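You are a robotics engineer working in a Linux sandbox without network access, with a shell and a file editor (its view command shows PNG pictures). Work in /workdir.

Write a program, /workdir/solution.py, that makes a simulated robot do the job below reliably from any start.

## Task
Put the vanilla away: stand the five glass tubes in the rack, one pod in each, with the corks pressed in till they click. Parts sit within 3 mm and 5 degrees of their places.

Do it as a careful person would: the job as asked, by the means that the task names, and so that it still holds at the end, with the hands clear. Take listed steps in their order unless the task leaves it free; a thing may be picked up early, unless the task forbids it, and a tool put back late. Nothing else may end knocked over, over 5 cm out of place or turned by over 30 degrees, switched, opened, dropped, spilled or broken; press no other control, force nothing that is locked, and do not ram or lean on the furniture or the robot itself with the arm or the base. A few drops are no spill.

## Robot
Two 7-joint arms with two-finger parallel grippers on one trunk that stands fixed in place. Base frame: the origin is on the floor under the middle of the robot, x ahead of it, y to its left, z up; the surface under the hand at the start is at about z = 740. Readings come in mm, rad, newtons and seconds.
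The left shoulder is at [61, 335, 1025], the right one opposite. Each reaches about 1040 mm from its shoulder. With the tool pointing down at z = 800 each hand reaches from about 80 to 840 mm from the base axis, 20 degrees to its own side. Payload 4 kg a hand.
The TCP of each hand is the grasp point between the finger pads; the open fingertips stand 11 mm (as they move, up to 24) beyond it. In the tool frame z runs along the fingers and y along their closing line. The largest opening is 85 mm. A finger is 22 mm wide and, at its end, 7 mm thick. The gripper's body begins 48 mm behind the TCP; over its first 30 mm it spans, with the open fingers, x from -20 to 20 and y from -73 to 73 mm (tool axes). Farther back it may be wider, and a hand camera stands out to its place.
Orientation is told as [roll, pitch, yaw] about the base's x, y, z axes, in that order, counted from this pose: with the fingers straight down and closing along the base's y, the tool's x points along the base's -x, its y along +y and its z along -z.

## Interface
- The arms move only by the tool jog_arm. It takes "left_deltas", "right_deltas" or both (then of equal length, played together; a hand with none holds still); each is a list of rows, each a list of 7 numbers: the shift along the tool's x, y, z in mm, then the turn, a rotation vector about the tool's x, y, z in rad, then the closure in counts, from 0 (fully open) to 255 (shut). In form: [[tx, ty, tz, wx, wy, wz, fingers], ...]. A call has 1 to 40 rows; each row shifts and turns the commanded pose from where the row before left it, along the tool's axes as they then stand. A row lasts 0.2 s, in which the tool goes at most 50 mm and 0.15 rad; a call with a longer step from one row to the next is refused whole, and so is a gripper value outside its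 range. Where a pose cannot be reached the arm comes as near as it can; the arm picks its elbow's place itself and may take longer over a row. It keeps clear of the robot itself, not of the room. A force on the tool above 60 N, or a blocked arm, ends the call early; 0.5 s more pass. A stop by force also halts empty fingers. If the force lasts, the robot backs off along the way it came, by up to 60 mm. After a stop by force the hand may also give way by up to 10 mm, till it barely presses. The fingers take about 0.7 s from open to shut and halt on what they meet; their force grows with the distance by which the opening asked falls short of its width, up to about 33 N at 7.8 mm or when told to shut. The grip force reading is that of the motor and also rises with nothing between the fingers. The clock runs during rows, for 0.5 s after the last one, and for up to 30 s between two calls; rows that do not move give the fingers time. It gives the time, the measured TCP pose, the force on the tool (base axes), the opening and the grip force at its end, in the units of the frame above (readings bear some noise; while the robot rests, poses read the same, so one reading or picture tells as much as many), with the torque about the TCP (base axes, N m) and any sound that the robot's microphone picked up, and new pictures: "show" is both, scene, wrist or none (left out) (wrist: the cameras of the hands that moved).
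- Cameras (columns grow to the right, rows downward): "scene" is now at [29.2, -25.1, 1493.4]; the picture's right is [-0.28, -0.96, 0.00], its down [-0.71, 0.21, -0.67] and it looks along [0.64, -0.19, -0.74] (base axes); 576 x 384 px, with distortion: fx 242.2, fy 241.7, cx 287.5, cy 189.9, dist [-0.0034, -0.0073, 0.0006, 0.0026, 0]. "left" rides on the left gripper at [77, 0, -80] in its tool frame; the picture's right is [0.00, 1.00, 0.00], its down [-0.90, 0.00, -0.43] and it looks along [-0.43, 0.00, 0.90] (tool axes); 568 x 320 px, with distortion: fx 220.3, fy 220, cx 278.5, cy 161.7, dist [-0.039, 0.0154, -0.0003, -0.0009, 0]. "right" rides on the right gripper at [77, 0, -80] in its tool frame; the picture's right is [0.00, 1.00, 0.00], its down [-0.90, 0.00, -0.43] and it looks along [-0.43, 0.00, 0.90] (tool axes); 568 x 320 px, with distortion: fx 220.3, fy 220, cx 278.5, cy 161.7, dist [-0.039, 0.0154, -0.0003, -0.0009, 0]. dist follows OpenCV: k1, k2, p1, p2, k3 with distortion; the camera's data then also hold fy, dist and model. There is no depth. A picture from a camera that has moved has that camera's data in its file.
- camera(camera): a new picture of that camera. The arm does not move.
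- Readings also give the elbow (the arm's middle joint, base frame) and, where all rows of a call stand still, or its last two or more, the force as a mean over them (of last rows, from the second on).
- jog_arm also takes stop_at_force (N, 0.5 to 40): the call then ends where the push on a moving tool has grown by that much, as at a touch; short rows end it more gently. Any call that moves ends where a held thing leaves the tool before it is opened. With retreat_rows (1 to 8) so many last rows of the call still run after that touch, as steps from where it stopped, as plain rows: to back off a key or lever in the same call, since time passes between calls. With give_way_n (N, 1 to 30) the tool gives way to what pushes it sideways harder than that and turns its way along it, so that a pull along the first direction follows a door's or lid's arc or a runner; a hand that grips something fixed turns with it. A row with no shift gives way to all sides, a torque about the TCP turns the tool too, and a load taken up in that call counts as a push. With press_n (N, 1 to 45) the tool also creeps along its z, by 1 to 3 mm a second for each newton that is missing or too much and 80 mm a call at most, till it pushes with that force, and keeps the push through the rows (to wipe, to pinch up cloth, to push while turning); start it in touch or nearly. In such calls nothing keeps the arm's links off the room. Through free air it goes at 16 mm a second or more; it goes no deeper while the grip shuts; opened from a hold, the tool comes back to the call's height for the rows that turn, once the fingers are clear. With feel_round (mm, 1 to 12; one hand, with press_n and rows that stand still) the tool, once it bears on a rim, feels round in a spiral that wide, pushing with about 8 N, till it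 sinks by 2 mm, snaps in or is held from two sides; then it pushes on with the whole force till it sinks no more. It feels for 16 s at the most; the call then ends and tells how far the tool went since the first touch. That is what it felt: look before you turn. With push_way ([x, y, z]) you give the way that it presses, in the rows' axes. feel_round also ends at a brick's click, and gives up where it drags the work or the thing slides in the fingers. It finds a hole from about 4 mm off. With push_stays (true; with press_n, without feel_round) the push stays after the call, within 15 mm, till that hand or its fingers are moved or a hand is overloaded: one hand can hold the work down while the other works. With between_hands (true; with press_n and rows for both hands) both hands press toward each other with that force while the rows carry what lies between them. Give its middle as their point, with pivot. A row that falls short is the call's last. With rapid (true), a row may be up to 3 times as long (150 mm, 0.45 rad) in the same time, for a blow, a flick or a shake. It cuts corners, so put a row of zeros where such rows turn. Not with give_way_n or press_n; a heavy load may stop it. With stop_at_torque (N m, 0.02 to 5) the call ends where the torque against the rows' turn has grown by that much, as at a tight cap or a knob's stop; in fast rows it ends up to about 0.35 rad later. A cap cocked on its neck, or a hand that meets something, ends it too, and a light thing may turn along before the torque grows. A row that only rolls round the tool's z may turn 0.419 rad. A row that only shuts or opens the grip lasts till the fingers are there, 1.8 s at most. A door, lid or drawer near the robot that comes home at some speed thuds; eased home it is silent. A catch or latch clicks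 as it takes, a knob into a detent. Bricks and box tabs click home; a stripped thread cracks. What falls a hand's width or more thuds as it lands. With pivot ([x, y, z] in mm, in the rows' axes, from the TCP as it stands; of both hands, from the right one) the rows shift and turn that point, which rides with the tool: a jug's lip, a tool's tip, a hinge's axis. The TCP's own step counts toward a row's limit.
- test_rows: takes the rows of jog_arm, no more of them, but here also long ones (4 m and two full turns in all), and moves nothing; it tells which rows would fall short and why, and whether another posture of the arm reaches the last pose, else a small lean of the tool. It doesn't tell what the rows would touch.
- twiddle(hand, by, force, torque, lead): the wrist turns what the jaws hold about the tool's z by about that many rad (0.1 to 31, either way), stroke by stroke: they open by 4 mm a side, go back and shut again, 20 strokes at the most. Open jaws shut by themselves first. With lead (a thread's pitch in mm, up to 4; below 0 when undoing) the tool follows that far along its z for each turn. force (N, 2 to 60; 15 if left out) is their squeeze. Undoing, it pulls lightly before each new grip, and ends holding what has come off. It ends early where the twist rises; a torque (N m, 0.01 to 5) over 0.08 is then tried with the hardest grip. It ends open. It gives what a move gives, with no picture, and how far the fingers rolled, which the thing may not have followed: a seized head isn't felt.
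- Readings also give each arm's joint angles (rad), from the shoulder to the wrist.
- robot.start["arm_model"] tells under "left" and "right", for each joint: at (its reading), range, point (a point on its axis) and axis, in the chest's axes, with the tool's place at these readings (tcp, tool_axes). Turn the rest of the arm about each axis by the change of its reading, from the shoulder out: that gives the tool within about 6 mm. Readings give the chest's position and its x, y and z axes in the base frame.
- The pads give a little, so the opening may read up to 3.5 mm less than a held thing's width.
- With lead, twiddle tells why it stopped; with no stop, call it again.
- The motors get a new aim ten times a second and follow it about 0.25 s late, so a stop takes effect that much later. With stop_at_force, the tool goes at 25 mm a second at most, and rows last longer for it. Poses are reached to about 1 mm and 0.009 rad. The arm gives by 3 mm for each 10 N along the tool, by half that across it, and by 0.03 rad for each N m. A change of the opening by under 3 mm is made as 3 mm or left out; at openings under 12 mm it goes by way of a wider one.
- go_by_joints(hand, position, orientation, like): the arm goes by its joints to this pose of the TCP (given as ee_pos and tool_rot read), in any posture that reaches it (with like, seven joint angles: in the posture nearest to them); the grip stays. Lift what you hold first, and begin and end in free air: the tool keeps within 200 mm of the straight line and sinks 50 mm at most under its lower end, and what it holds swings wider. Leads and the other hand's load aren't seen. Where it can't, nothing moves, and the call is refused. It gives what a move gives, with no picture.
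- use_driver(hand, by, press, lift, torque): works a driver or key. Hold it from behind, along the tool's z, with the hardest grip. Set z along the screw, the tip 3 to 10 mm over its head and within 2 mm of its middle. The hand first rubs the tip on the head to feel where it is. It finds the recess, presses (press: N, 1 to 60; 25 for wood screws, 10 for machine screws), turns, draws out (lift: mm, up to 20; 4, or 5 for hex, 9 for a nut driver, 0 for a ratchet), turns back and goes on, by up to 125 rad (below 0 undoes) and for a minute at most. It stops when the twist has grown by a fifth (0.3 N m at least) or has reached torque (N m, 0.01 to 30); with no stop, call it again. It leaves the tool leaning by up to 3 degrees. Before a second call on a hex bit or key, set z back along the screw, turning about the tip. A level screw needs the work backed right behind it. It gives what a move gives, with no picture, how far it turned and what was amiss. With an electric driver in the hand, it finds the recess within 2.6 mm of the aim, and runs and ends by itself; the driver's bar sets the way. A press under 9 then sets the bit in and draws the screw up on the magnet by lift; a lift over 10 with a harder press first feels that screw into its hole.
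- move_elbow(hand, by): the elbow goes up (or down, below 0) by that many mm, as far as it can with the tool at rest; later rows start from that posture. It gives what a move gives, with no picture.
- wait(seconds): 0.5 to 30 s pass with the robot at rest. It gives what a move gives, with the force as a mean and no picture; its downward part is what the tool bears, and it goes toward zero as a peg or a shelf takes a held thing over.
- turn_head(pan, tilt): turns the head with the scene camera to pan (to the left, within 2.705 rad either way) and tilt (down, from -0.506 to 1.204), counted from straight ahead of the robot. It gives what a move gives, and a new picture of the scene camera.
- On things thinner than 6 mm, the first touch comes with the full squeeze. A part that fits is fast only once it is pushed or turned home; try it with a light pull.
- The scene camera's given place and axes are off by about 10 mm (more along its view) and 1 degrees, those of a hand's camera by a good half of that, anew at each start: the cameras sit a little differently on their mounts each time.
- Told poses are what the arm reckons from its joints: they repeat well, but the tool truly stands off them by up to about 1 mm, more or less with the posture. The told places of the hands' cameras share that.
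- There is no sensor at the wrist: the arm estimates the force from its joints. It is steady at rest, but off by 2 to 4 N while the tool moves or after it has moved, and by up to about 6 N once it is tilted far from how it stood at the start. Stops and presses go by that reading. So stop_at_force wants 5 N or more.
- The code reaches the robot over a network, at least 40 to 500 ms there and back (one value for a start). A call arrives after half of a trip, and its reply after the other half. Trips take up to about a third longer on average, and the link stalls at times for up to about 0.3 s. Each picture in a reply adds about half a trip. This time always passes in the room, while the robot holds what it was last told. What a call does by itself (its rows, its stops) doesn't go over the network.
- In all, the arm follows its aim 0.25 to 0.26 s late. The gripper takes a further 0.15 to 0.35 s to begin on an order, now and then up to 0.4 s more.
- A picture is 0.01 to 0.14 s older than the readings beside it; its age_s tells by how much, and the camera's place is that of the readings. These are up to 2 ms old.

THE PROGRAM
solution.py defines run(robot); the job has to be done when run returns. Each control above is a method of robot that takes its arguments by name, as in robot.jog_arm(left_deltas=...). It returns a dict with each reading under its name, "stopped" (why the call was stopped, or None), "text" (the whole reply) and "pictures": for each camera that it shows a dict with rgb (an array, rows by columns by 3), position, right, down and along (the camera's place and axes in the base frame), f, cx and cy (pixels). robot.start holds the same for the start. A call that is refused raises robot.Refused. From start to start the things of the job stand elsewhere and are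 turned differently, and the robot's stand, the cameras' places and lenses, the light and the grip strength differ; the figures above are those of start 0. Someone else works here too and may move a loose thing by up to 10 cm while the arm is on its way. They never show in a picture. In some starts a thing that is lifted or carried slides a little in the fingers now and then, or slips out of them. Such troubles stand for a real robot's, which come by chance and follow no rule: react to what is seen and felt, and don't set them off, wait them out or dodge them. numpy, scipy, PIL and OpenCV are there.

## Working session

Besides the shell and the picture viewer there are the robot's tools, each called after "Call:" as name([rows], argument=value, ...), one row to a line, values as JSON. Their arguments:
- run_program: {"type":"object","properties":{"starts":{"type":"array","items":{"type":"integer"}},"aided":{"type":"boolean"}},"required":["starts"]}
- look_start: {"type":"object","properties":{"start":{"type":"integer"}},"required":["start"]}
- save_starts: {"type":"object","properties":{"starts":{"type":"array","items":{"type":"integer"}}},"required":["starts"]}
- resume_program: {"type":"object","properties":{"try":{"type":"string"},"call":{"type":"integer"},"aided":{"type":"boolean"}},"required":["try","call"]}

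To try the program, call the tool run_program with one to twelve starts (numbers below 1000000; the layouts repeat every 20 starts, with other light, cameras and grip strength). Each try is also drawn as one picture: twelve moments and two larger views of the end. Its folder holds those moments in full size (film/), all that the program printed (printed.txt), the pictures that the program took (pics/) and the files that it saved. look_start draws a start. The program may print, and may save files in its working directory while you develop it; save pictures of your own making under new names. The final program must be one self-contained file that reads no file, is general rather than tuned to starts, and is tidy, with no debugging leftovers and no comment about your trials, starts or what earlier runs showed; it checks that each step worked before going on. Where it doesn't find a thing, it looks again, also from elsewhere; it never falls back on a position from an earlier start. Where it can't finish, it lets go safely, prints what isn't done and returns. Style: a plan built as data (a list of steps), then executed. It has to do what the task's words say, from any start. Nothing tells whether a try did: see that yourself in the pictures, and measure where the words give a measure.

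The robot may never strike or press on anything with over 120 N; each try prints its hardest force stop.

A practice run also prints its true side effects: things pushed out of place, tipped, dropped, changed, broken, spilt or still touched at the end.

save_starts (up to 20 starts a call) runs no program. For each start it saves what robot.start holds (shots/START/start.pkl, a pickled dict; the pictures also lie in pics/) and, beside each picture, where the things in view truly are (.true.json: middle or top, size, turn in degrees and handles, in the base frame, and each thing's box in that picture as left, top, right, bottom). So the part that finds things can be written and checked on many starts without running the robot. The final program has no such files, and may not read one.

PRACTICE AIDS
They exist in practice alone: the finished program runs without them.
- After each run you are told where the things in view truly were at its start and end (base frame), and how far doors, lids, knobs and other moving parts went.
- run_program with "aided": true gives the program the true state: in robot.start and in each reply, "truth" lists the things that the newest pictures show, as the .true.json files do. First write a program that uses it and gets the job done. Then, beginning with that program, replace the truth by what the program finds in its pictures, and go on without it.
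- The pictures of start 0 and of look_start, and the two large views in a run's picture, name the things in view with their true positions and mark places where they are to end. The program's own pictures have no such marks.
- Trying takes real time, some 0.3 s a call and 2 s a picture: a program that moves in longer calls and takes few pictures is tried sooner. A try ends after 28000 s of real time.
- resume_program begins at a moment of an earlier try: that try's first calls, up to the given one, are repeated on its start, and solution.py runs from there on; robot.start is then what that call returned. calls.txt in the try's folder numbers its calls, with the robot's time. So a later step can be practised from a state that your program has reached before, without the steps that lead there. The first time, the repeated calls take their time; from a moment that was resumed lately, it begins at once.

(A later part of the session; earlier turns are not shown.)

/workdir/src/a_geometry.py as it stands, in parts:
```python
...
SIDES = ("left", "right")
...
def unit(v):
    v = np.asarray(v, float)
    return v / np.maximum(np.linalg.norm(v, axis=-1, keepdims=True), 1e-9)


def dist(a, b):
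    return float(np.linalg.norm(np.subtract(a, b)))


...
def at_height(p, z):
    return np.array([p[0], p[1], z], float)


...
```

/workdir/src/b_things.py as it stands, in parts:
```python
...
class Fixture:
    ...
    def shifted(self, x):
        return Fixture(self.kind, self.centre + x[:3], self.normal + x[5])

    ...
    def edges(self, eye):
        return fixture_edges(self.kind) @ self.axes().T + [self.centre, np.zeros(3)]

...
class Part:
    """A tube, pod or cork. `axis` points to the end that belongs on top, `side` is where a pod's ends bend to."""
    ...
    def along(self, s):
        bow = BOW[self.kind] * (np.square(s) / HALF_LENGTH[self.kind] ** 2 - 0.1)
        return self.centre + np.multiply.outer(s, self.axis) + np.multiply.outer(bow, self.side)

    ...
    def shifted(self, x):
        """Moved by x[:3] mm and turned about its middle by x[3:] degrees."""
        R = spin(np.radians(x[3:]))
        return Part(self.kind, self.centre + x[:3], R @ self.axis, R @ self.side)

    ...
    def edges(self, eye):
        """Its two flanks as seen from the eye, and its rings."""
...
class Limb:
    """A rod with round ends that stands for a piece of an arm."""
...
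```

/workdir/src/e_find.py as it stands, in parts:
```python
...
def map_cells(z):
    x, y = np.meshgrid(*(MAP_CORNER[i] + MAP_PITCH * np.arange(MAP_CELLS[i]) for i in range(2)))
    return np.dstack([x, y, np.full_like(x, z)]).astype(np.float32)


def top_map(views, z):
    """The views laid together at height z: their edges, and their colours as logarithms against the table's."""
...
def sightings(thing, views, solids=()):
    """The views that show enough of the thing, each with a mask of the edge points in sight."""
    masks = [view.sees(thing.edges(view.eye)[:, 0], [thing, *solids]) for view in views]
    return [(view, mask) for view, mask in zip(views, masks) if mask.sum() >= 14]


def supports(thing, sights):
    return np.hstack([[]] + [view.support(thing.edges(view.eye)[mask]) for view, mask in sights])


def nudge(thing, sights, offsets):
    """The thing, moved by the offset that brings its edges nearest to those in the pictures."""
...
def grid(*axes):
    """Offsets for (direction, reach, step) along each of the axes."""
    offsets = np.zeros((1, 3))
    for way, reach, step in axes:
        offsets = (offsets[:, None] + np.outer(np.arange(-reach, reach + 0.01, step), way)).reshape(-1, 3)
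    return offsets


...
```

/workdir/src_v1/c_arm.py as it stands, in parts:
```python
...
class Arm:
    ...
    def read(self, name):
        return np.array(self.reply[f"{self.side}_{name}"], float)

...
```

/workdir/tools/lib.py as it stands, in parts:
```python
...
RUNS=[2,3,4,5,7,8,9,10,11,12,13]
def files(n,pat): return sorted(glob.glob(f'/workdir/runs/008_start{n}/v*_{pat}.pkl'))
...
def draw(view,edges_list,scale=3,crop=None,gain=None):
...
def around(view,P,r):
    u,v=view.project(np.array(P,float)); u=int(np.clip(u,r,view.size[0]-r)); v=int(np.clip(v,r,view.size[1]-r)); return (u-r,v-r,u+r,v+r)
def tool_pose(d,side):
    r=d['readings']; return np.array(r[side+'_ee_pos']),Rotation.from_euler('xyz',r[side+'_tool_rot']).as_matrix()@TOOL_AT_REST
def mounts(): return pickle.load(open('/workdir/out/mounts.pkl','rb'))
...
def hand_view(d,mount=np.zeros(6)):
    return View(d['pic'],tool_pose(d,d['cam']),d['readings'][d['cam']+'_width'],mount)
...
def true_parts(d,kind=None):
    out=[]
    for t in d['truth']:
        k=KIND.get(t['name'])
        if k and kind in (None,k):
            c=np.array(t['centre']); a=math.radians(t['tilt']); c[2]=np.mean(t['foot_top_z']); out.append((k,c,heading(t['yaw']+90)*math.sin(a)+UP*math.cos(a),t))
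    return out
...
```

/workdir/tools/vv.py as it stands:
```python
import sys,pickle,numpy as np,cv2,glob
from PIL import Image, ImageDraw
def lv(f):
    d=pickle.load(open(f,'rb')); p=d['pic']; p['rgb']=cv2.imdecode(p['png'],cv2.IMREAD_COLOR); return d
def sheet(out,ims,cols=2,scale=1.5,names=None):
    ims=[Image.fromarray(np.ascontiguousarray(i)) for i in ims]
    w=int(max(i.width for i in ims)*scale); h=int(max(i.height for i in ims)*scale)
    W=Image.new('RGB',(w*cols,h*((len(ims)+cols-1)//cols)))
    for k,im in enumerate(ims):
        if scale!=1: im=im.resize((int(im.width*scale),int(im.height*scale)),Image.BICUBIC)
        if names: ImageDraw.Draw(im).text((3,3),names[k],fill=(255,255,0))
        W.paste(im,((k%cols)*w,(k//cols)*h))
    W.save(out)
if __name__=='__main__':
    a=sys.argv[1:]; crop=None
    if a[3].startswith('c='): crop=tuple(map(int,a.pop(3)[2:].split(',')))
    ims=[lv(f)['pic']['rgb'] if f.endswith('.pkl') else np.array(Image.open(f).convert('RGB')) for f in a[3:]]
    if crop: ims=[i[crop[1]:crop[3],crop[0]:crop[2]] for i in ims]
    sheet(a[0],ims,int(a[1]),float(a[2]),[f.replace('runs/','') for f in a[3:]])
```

View /workdir/out/a.png

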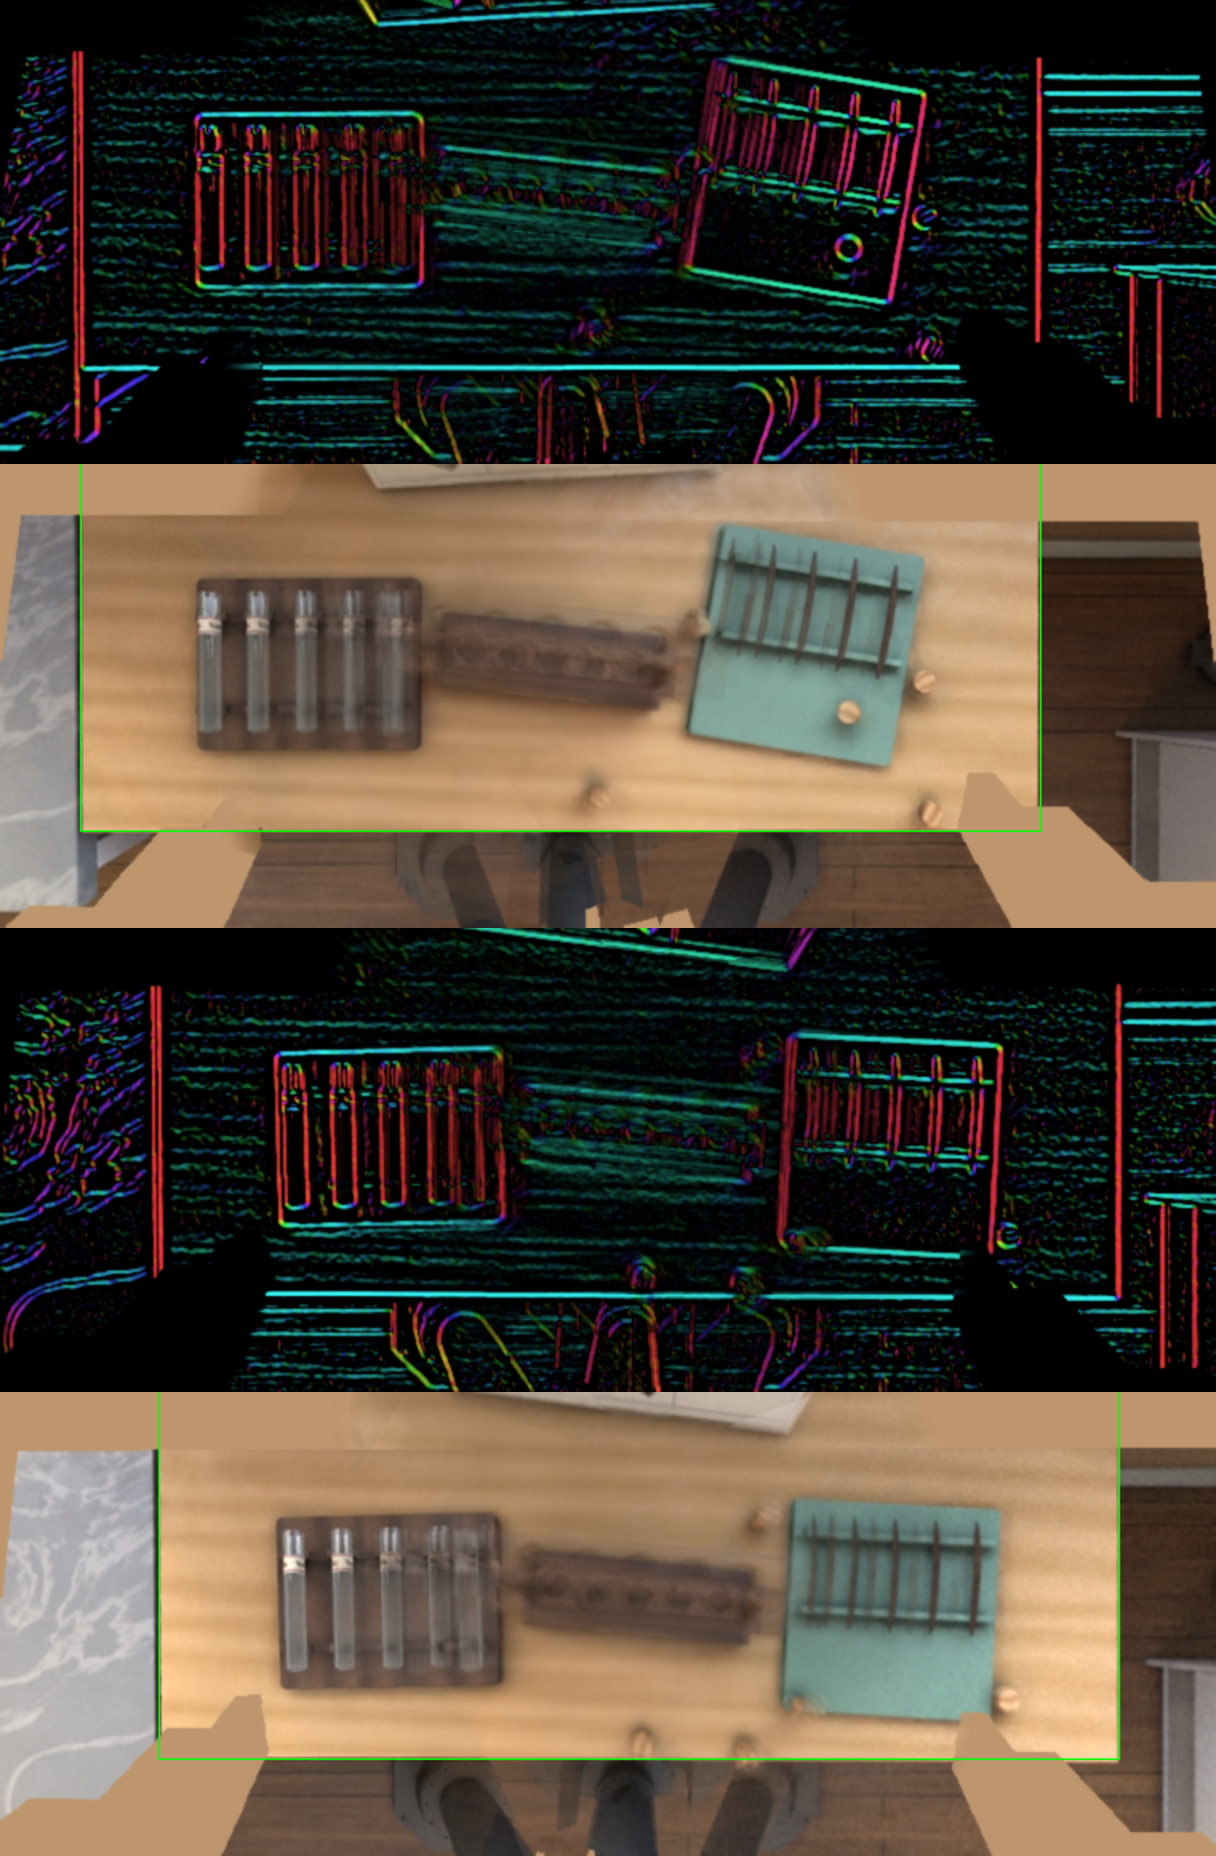

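```bash
cd /workdir; cat > /tmp/f5.py <<'EOF'
exec(open('/workdir/tools/lib.py').read())
M=mounts(); ims=[]; prof=[]
for n in RUNS:
    V=[hand_view(lv(f),M[n,s]) for s in SIDES for f in files(n,'survey_'+s)+files(n,'calib_'+s)[:3]]
    D=lv(files(n,'survey_scene')[0]); m,t=top_map(V,767); C=map_cells(767)
    F=np.dstack([t.mean(-1),t[...,0]-t[...,1],t[...,2]-t[...,1]])
    for k,c,a,tt in true_parts(D,'cork'):
        r=np.linalg.norm(C[...,:2]-c[:2],axis=-1); p=np.array([np.median(F[(r>=a0)&(r<a0+4)],0) for a0 in range(0,44,4)])
        if abs(p[-1,1])<.1: prof.append(p-p[-1])
        i,j=np.round((c[:2]-MAP_CORNER)/2).astype(int); ims.append((np.exp(t[j-25:j+25,i-25:i+25])*[190,150,110]).clip(0,255).astype(np.uint8).transpose(1,0,2)[::-1,::-1])
prof=np.array(prof); np.set_printoptions(precision=3)
for q in (5,50,95): print(q,np.percentile(prof,q,axis=0).T,sep='\n')
sheet('out/a.png',ims,10,3)
EOF
python3 /tmp/f5.py
```

```text
5
[[-0.05  -0.053 -0.082 -0.205 -0.251 -0.233 -0.148 -0.104 -0.058 -0.024  0.   ]
 [ 0.001 -0.016 -0.006  0.004 -0.005 -0.01  -0.012 -0.009 -0.004 -0.004  0.   ]
 [-0.047 -0.045 -0.041 -0.048 -0.043 -0.026 -0.02  -0.02  -0.017 -0.01   0.   ]]
50
[[ 0.066  0.06   0.014 -0.093 -0.124 -0.097 -0.06  -0.036 -0.019 -0.006  0.   ]
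 [ 0.029  0.031  0.031  0.023  0.009  0.002  0.003  0.003  0.002  0.001  0.   ]
 [-0.002 -0.003 -0.    -0.014 -0.011 -0.006 -0.004 -0.004 -0.002 -0.002  0.   ]]
95
[[ 0.266  0.264  0.179  0.038 -0.005  0.024  0.004  0.01   0.017  0.017  0.   ]
 [ 0.055  0.05   0.051  0.038  0.023  0.018  0.013  0.012  0.01   0.007  0.   ]
 [ 0.072  0.074  0.057  0.007  0.012  0.021  0.02   0.02   0.016  0.006  0.   ]]
```

View /workdir/out/a.png

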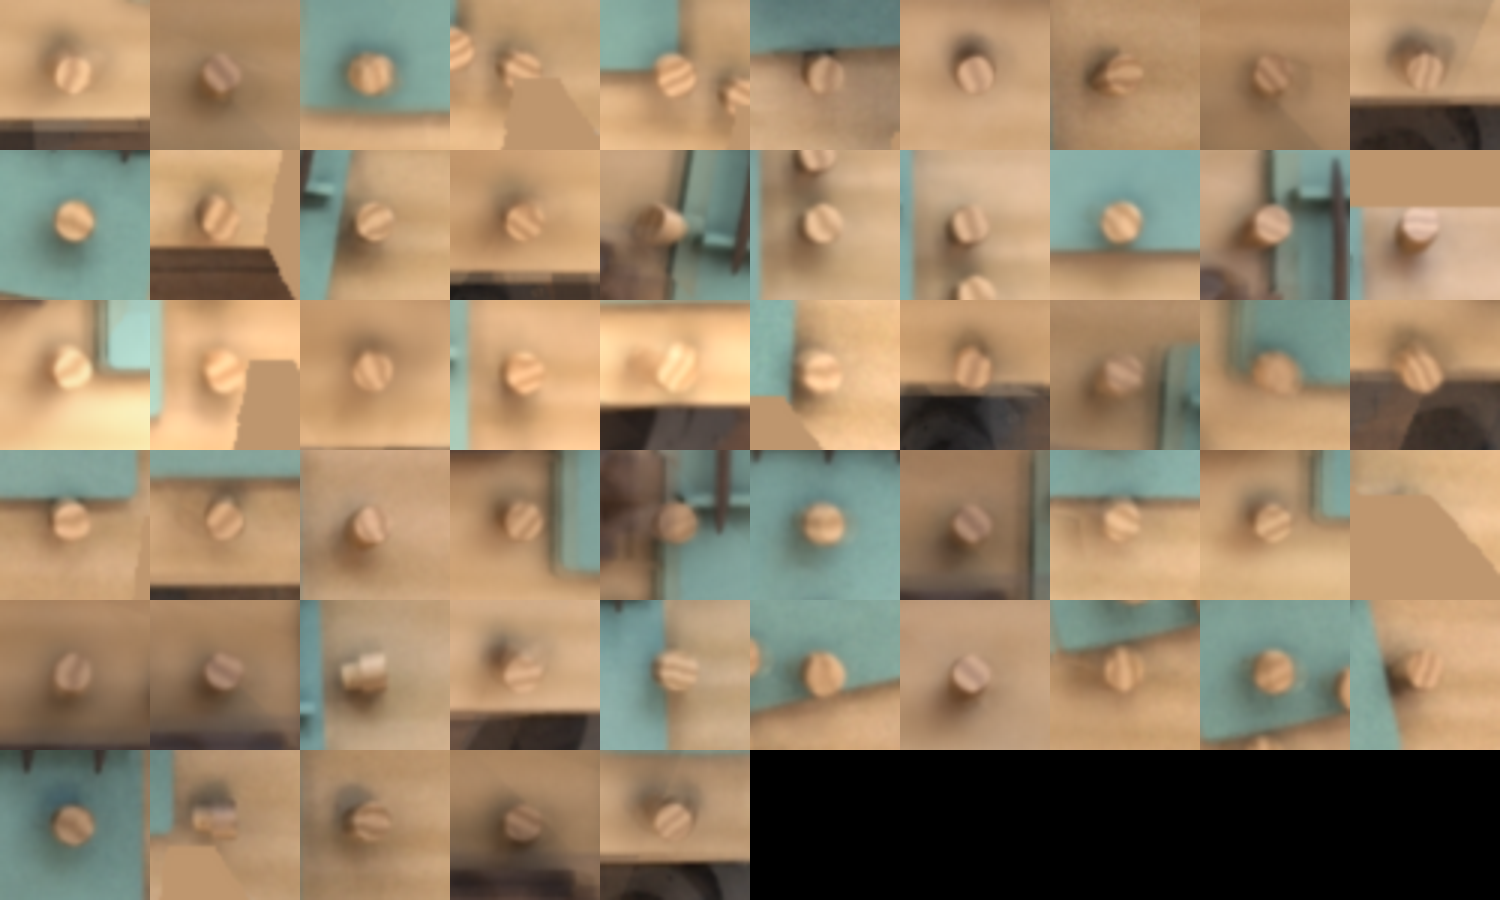

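```bash
cd /workdir; cat > /tmp/h1.py <<'EOF'
exec(open('/workdir/tools/lib.py').read())
M=mounts(); rng=np.random.default_rng(0); ims=[]
def in_hand(P,views,R,pivot,solids):
    best=[]
    for a in ((-8,-4,0,4,8) if P.kind!='cork' else (-10,0,10)):
        Q=P.shifted(np.r_[0,0,0,R[:,1]*a]); Q=Q.shifted(np.r_[P.along(pivot)-Q.along(pivot),0,0,0])
        s,Q=nudge(Q,sightings(Q,views,solids),grid((R[:,0],8,1),(R[:,2],6,1))); best.append((s,Q))
    Q=max(best,key=lambda e:e[0])[1]
    B=np.zeros((6,6)); B[:3,:3]=R.T; B[3:,3:]=R.T
    Q=fit(Q,sightings(Q,views,solids),[3,.5,3,.3,3,.3 if P.kind!='pod' else 2],B)
    return Q,[supports(Q,[s]).mean() for s in sightings(Q,views,solids)]
for kind,side,eye,pv in (('tube','left','right',25),('pod','right','left',27),('cork','right','left',6)):
    E={1:[],2:[]}; S={1:[],2:[]}
    for n in RUNS:
        for f,g in list(zip(files(n,f'held_{kind}_{side}'),files(n,f'seen_{kind}_{eye}')))[:5]:
            d=lv(f); own=hand_view(d,M[n,side]); obs=hand_view(lv(g),M[n,eye]); p,R=tool_pose(d,side)
            k,c,a,t=min(true_parts(d,kind),key=lambda P:dist(P[1],p))
            if a[2]<.99: continue
            sd=R[:,1]*(1 if np.cross(R[:,0],-R[:,2])@R[:,1]<0 else -1)
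            T=Part(kind,c,a,unit(sd-a*(a@sd)))
            if kind=='pod':
                T=max((Part(kind,c,a,s*T.side) for s in (1,-1)),key=lambda Q:supports(Q,sightings(Q,[own])).mean())
            P=T.shifted(np.r_[R[:,0]*rng.uniform(-4,4)+R[:,2]*rng.uniform(-3,3),0,0,0]); Q=P.shifted(np.r_[0,0,0,R[:,1]*rng.uniform(-5,5)]); P=Q.shifted(np.r_[P.along(pv)-Q.along(pv),0,0,0])
            w=d['readings'][side+'_width']/2
            pads=[Limb(p+R@[0,s*(w+5),16],p+R@[0,s*(w+10),-40],13) for s in (1,-1)]
            for m,views in ((1,[own]),(2,[own,obs])):
                Q,s=in_hand(P,views,R,pv,[]); h=unit(at_height(R[:,2],0))
                E[m].append([(Q.foot-T.foot)@h,(Q.foot-T.foot)@R[:,1],(Q.foot-T.foot)[2],(Q.axis-T.axis)@h*57]); S[m].append((s+[0,0])[:m])
                if m==2 and len(E[m]) in (3,17,33): ims+=[draw(v,[(Q.edges(v.eye)[k],(0,255,0))],2 if kind!='cork' else 5,around(v,Q.centre,100 if kind!='cork' else 40)) for v,k in sightings(Q,views)]
    for m in E: e=np.array(E[m]); print(kind,m,'mean',e.mean(0),'sd',e.std(0),'max',np.abs(e).max(0),'support',np.mean(S[m],0),np.min(S[m],0))
sheet('out/a.png',ims,6,.75)
EOF
python3 /tmp/h1.py
```

```text
tube 1 mean [ 1.04  0.03 -0.23 -0.25] sd [6.11 0.28 0.45 2.97] max [27.07  0.79  1.13 12.85] support [0.48] [0.35]
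tube 2 mean [ 0.42  0.18  0.26 -0.17] sd [1.71 0.36 0.82 0.72] max [5.08 1.05 2.12 2.38] support [0.42 0.32] [0.21 0.15]
pod 1 mean [ 1.93 -0.57  1.44 -2.12] sd [5.07 0.64 5.1  3.51] max [21.23  1.8  11.5  11.11] support [0.4] [0.21]
pod 2 mean [ 1.33 -0.35  1.97 -0.36] sd [1.18 0.62 3.74 1.34] max [ 3.46  1.69 11.01  3.1 ] support [0.37 0.25] [0.12 0.17]
cork 1 mean [ 0.06  0.04 -0.17 -3.19] sd [0.97 0.42 1.02 2.87] max [ 2.37  0.93  3.11 10.96] support [0.48] [0.4]
cork 2 mean [ 0.42  0.01  0.63 -2.83] sd [1.06 0.38 1.34 2.81] max [ 3.4   0.86  2.78 10.17] support [0.45 0.23] [0.33 0.12]
```

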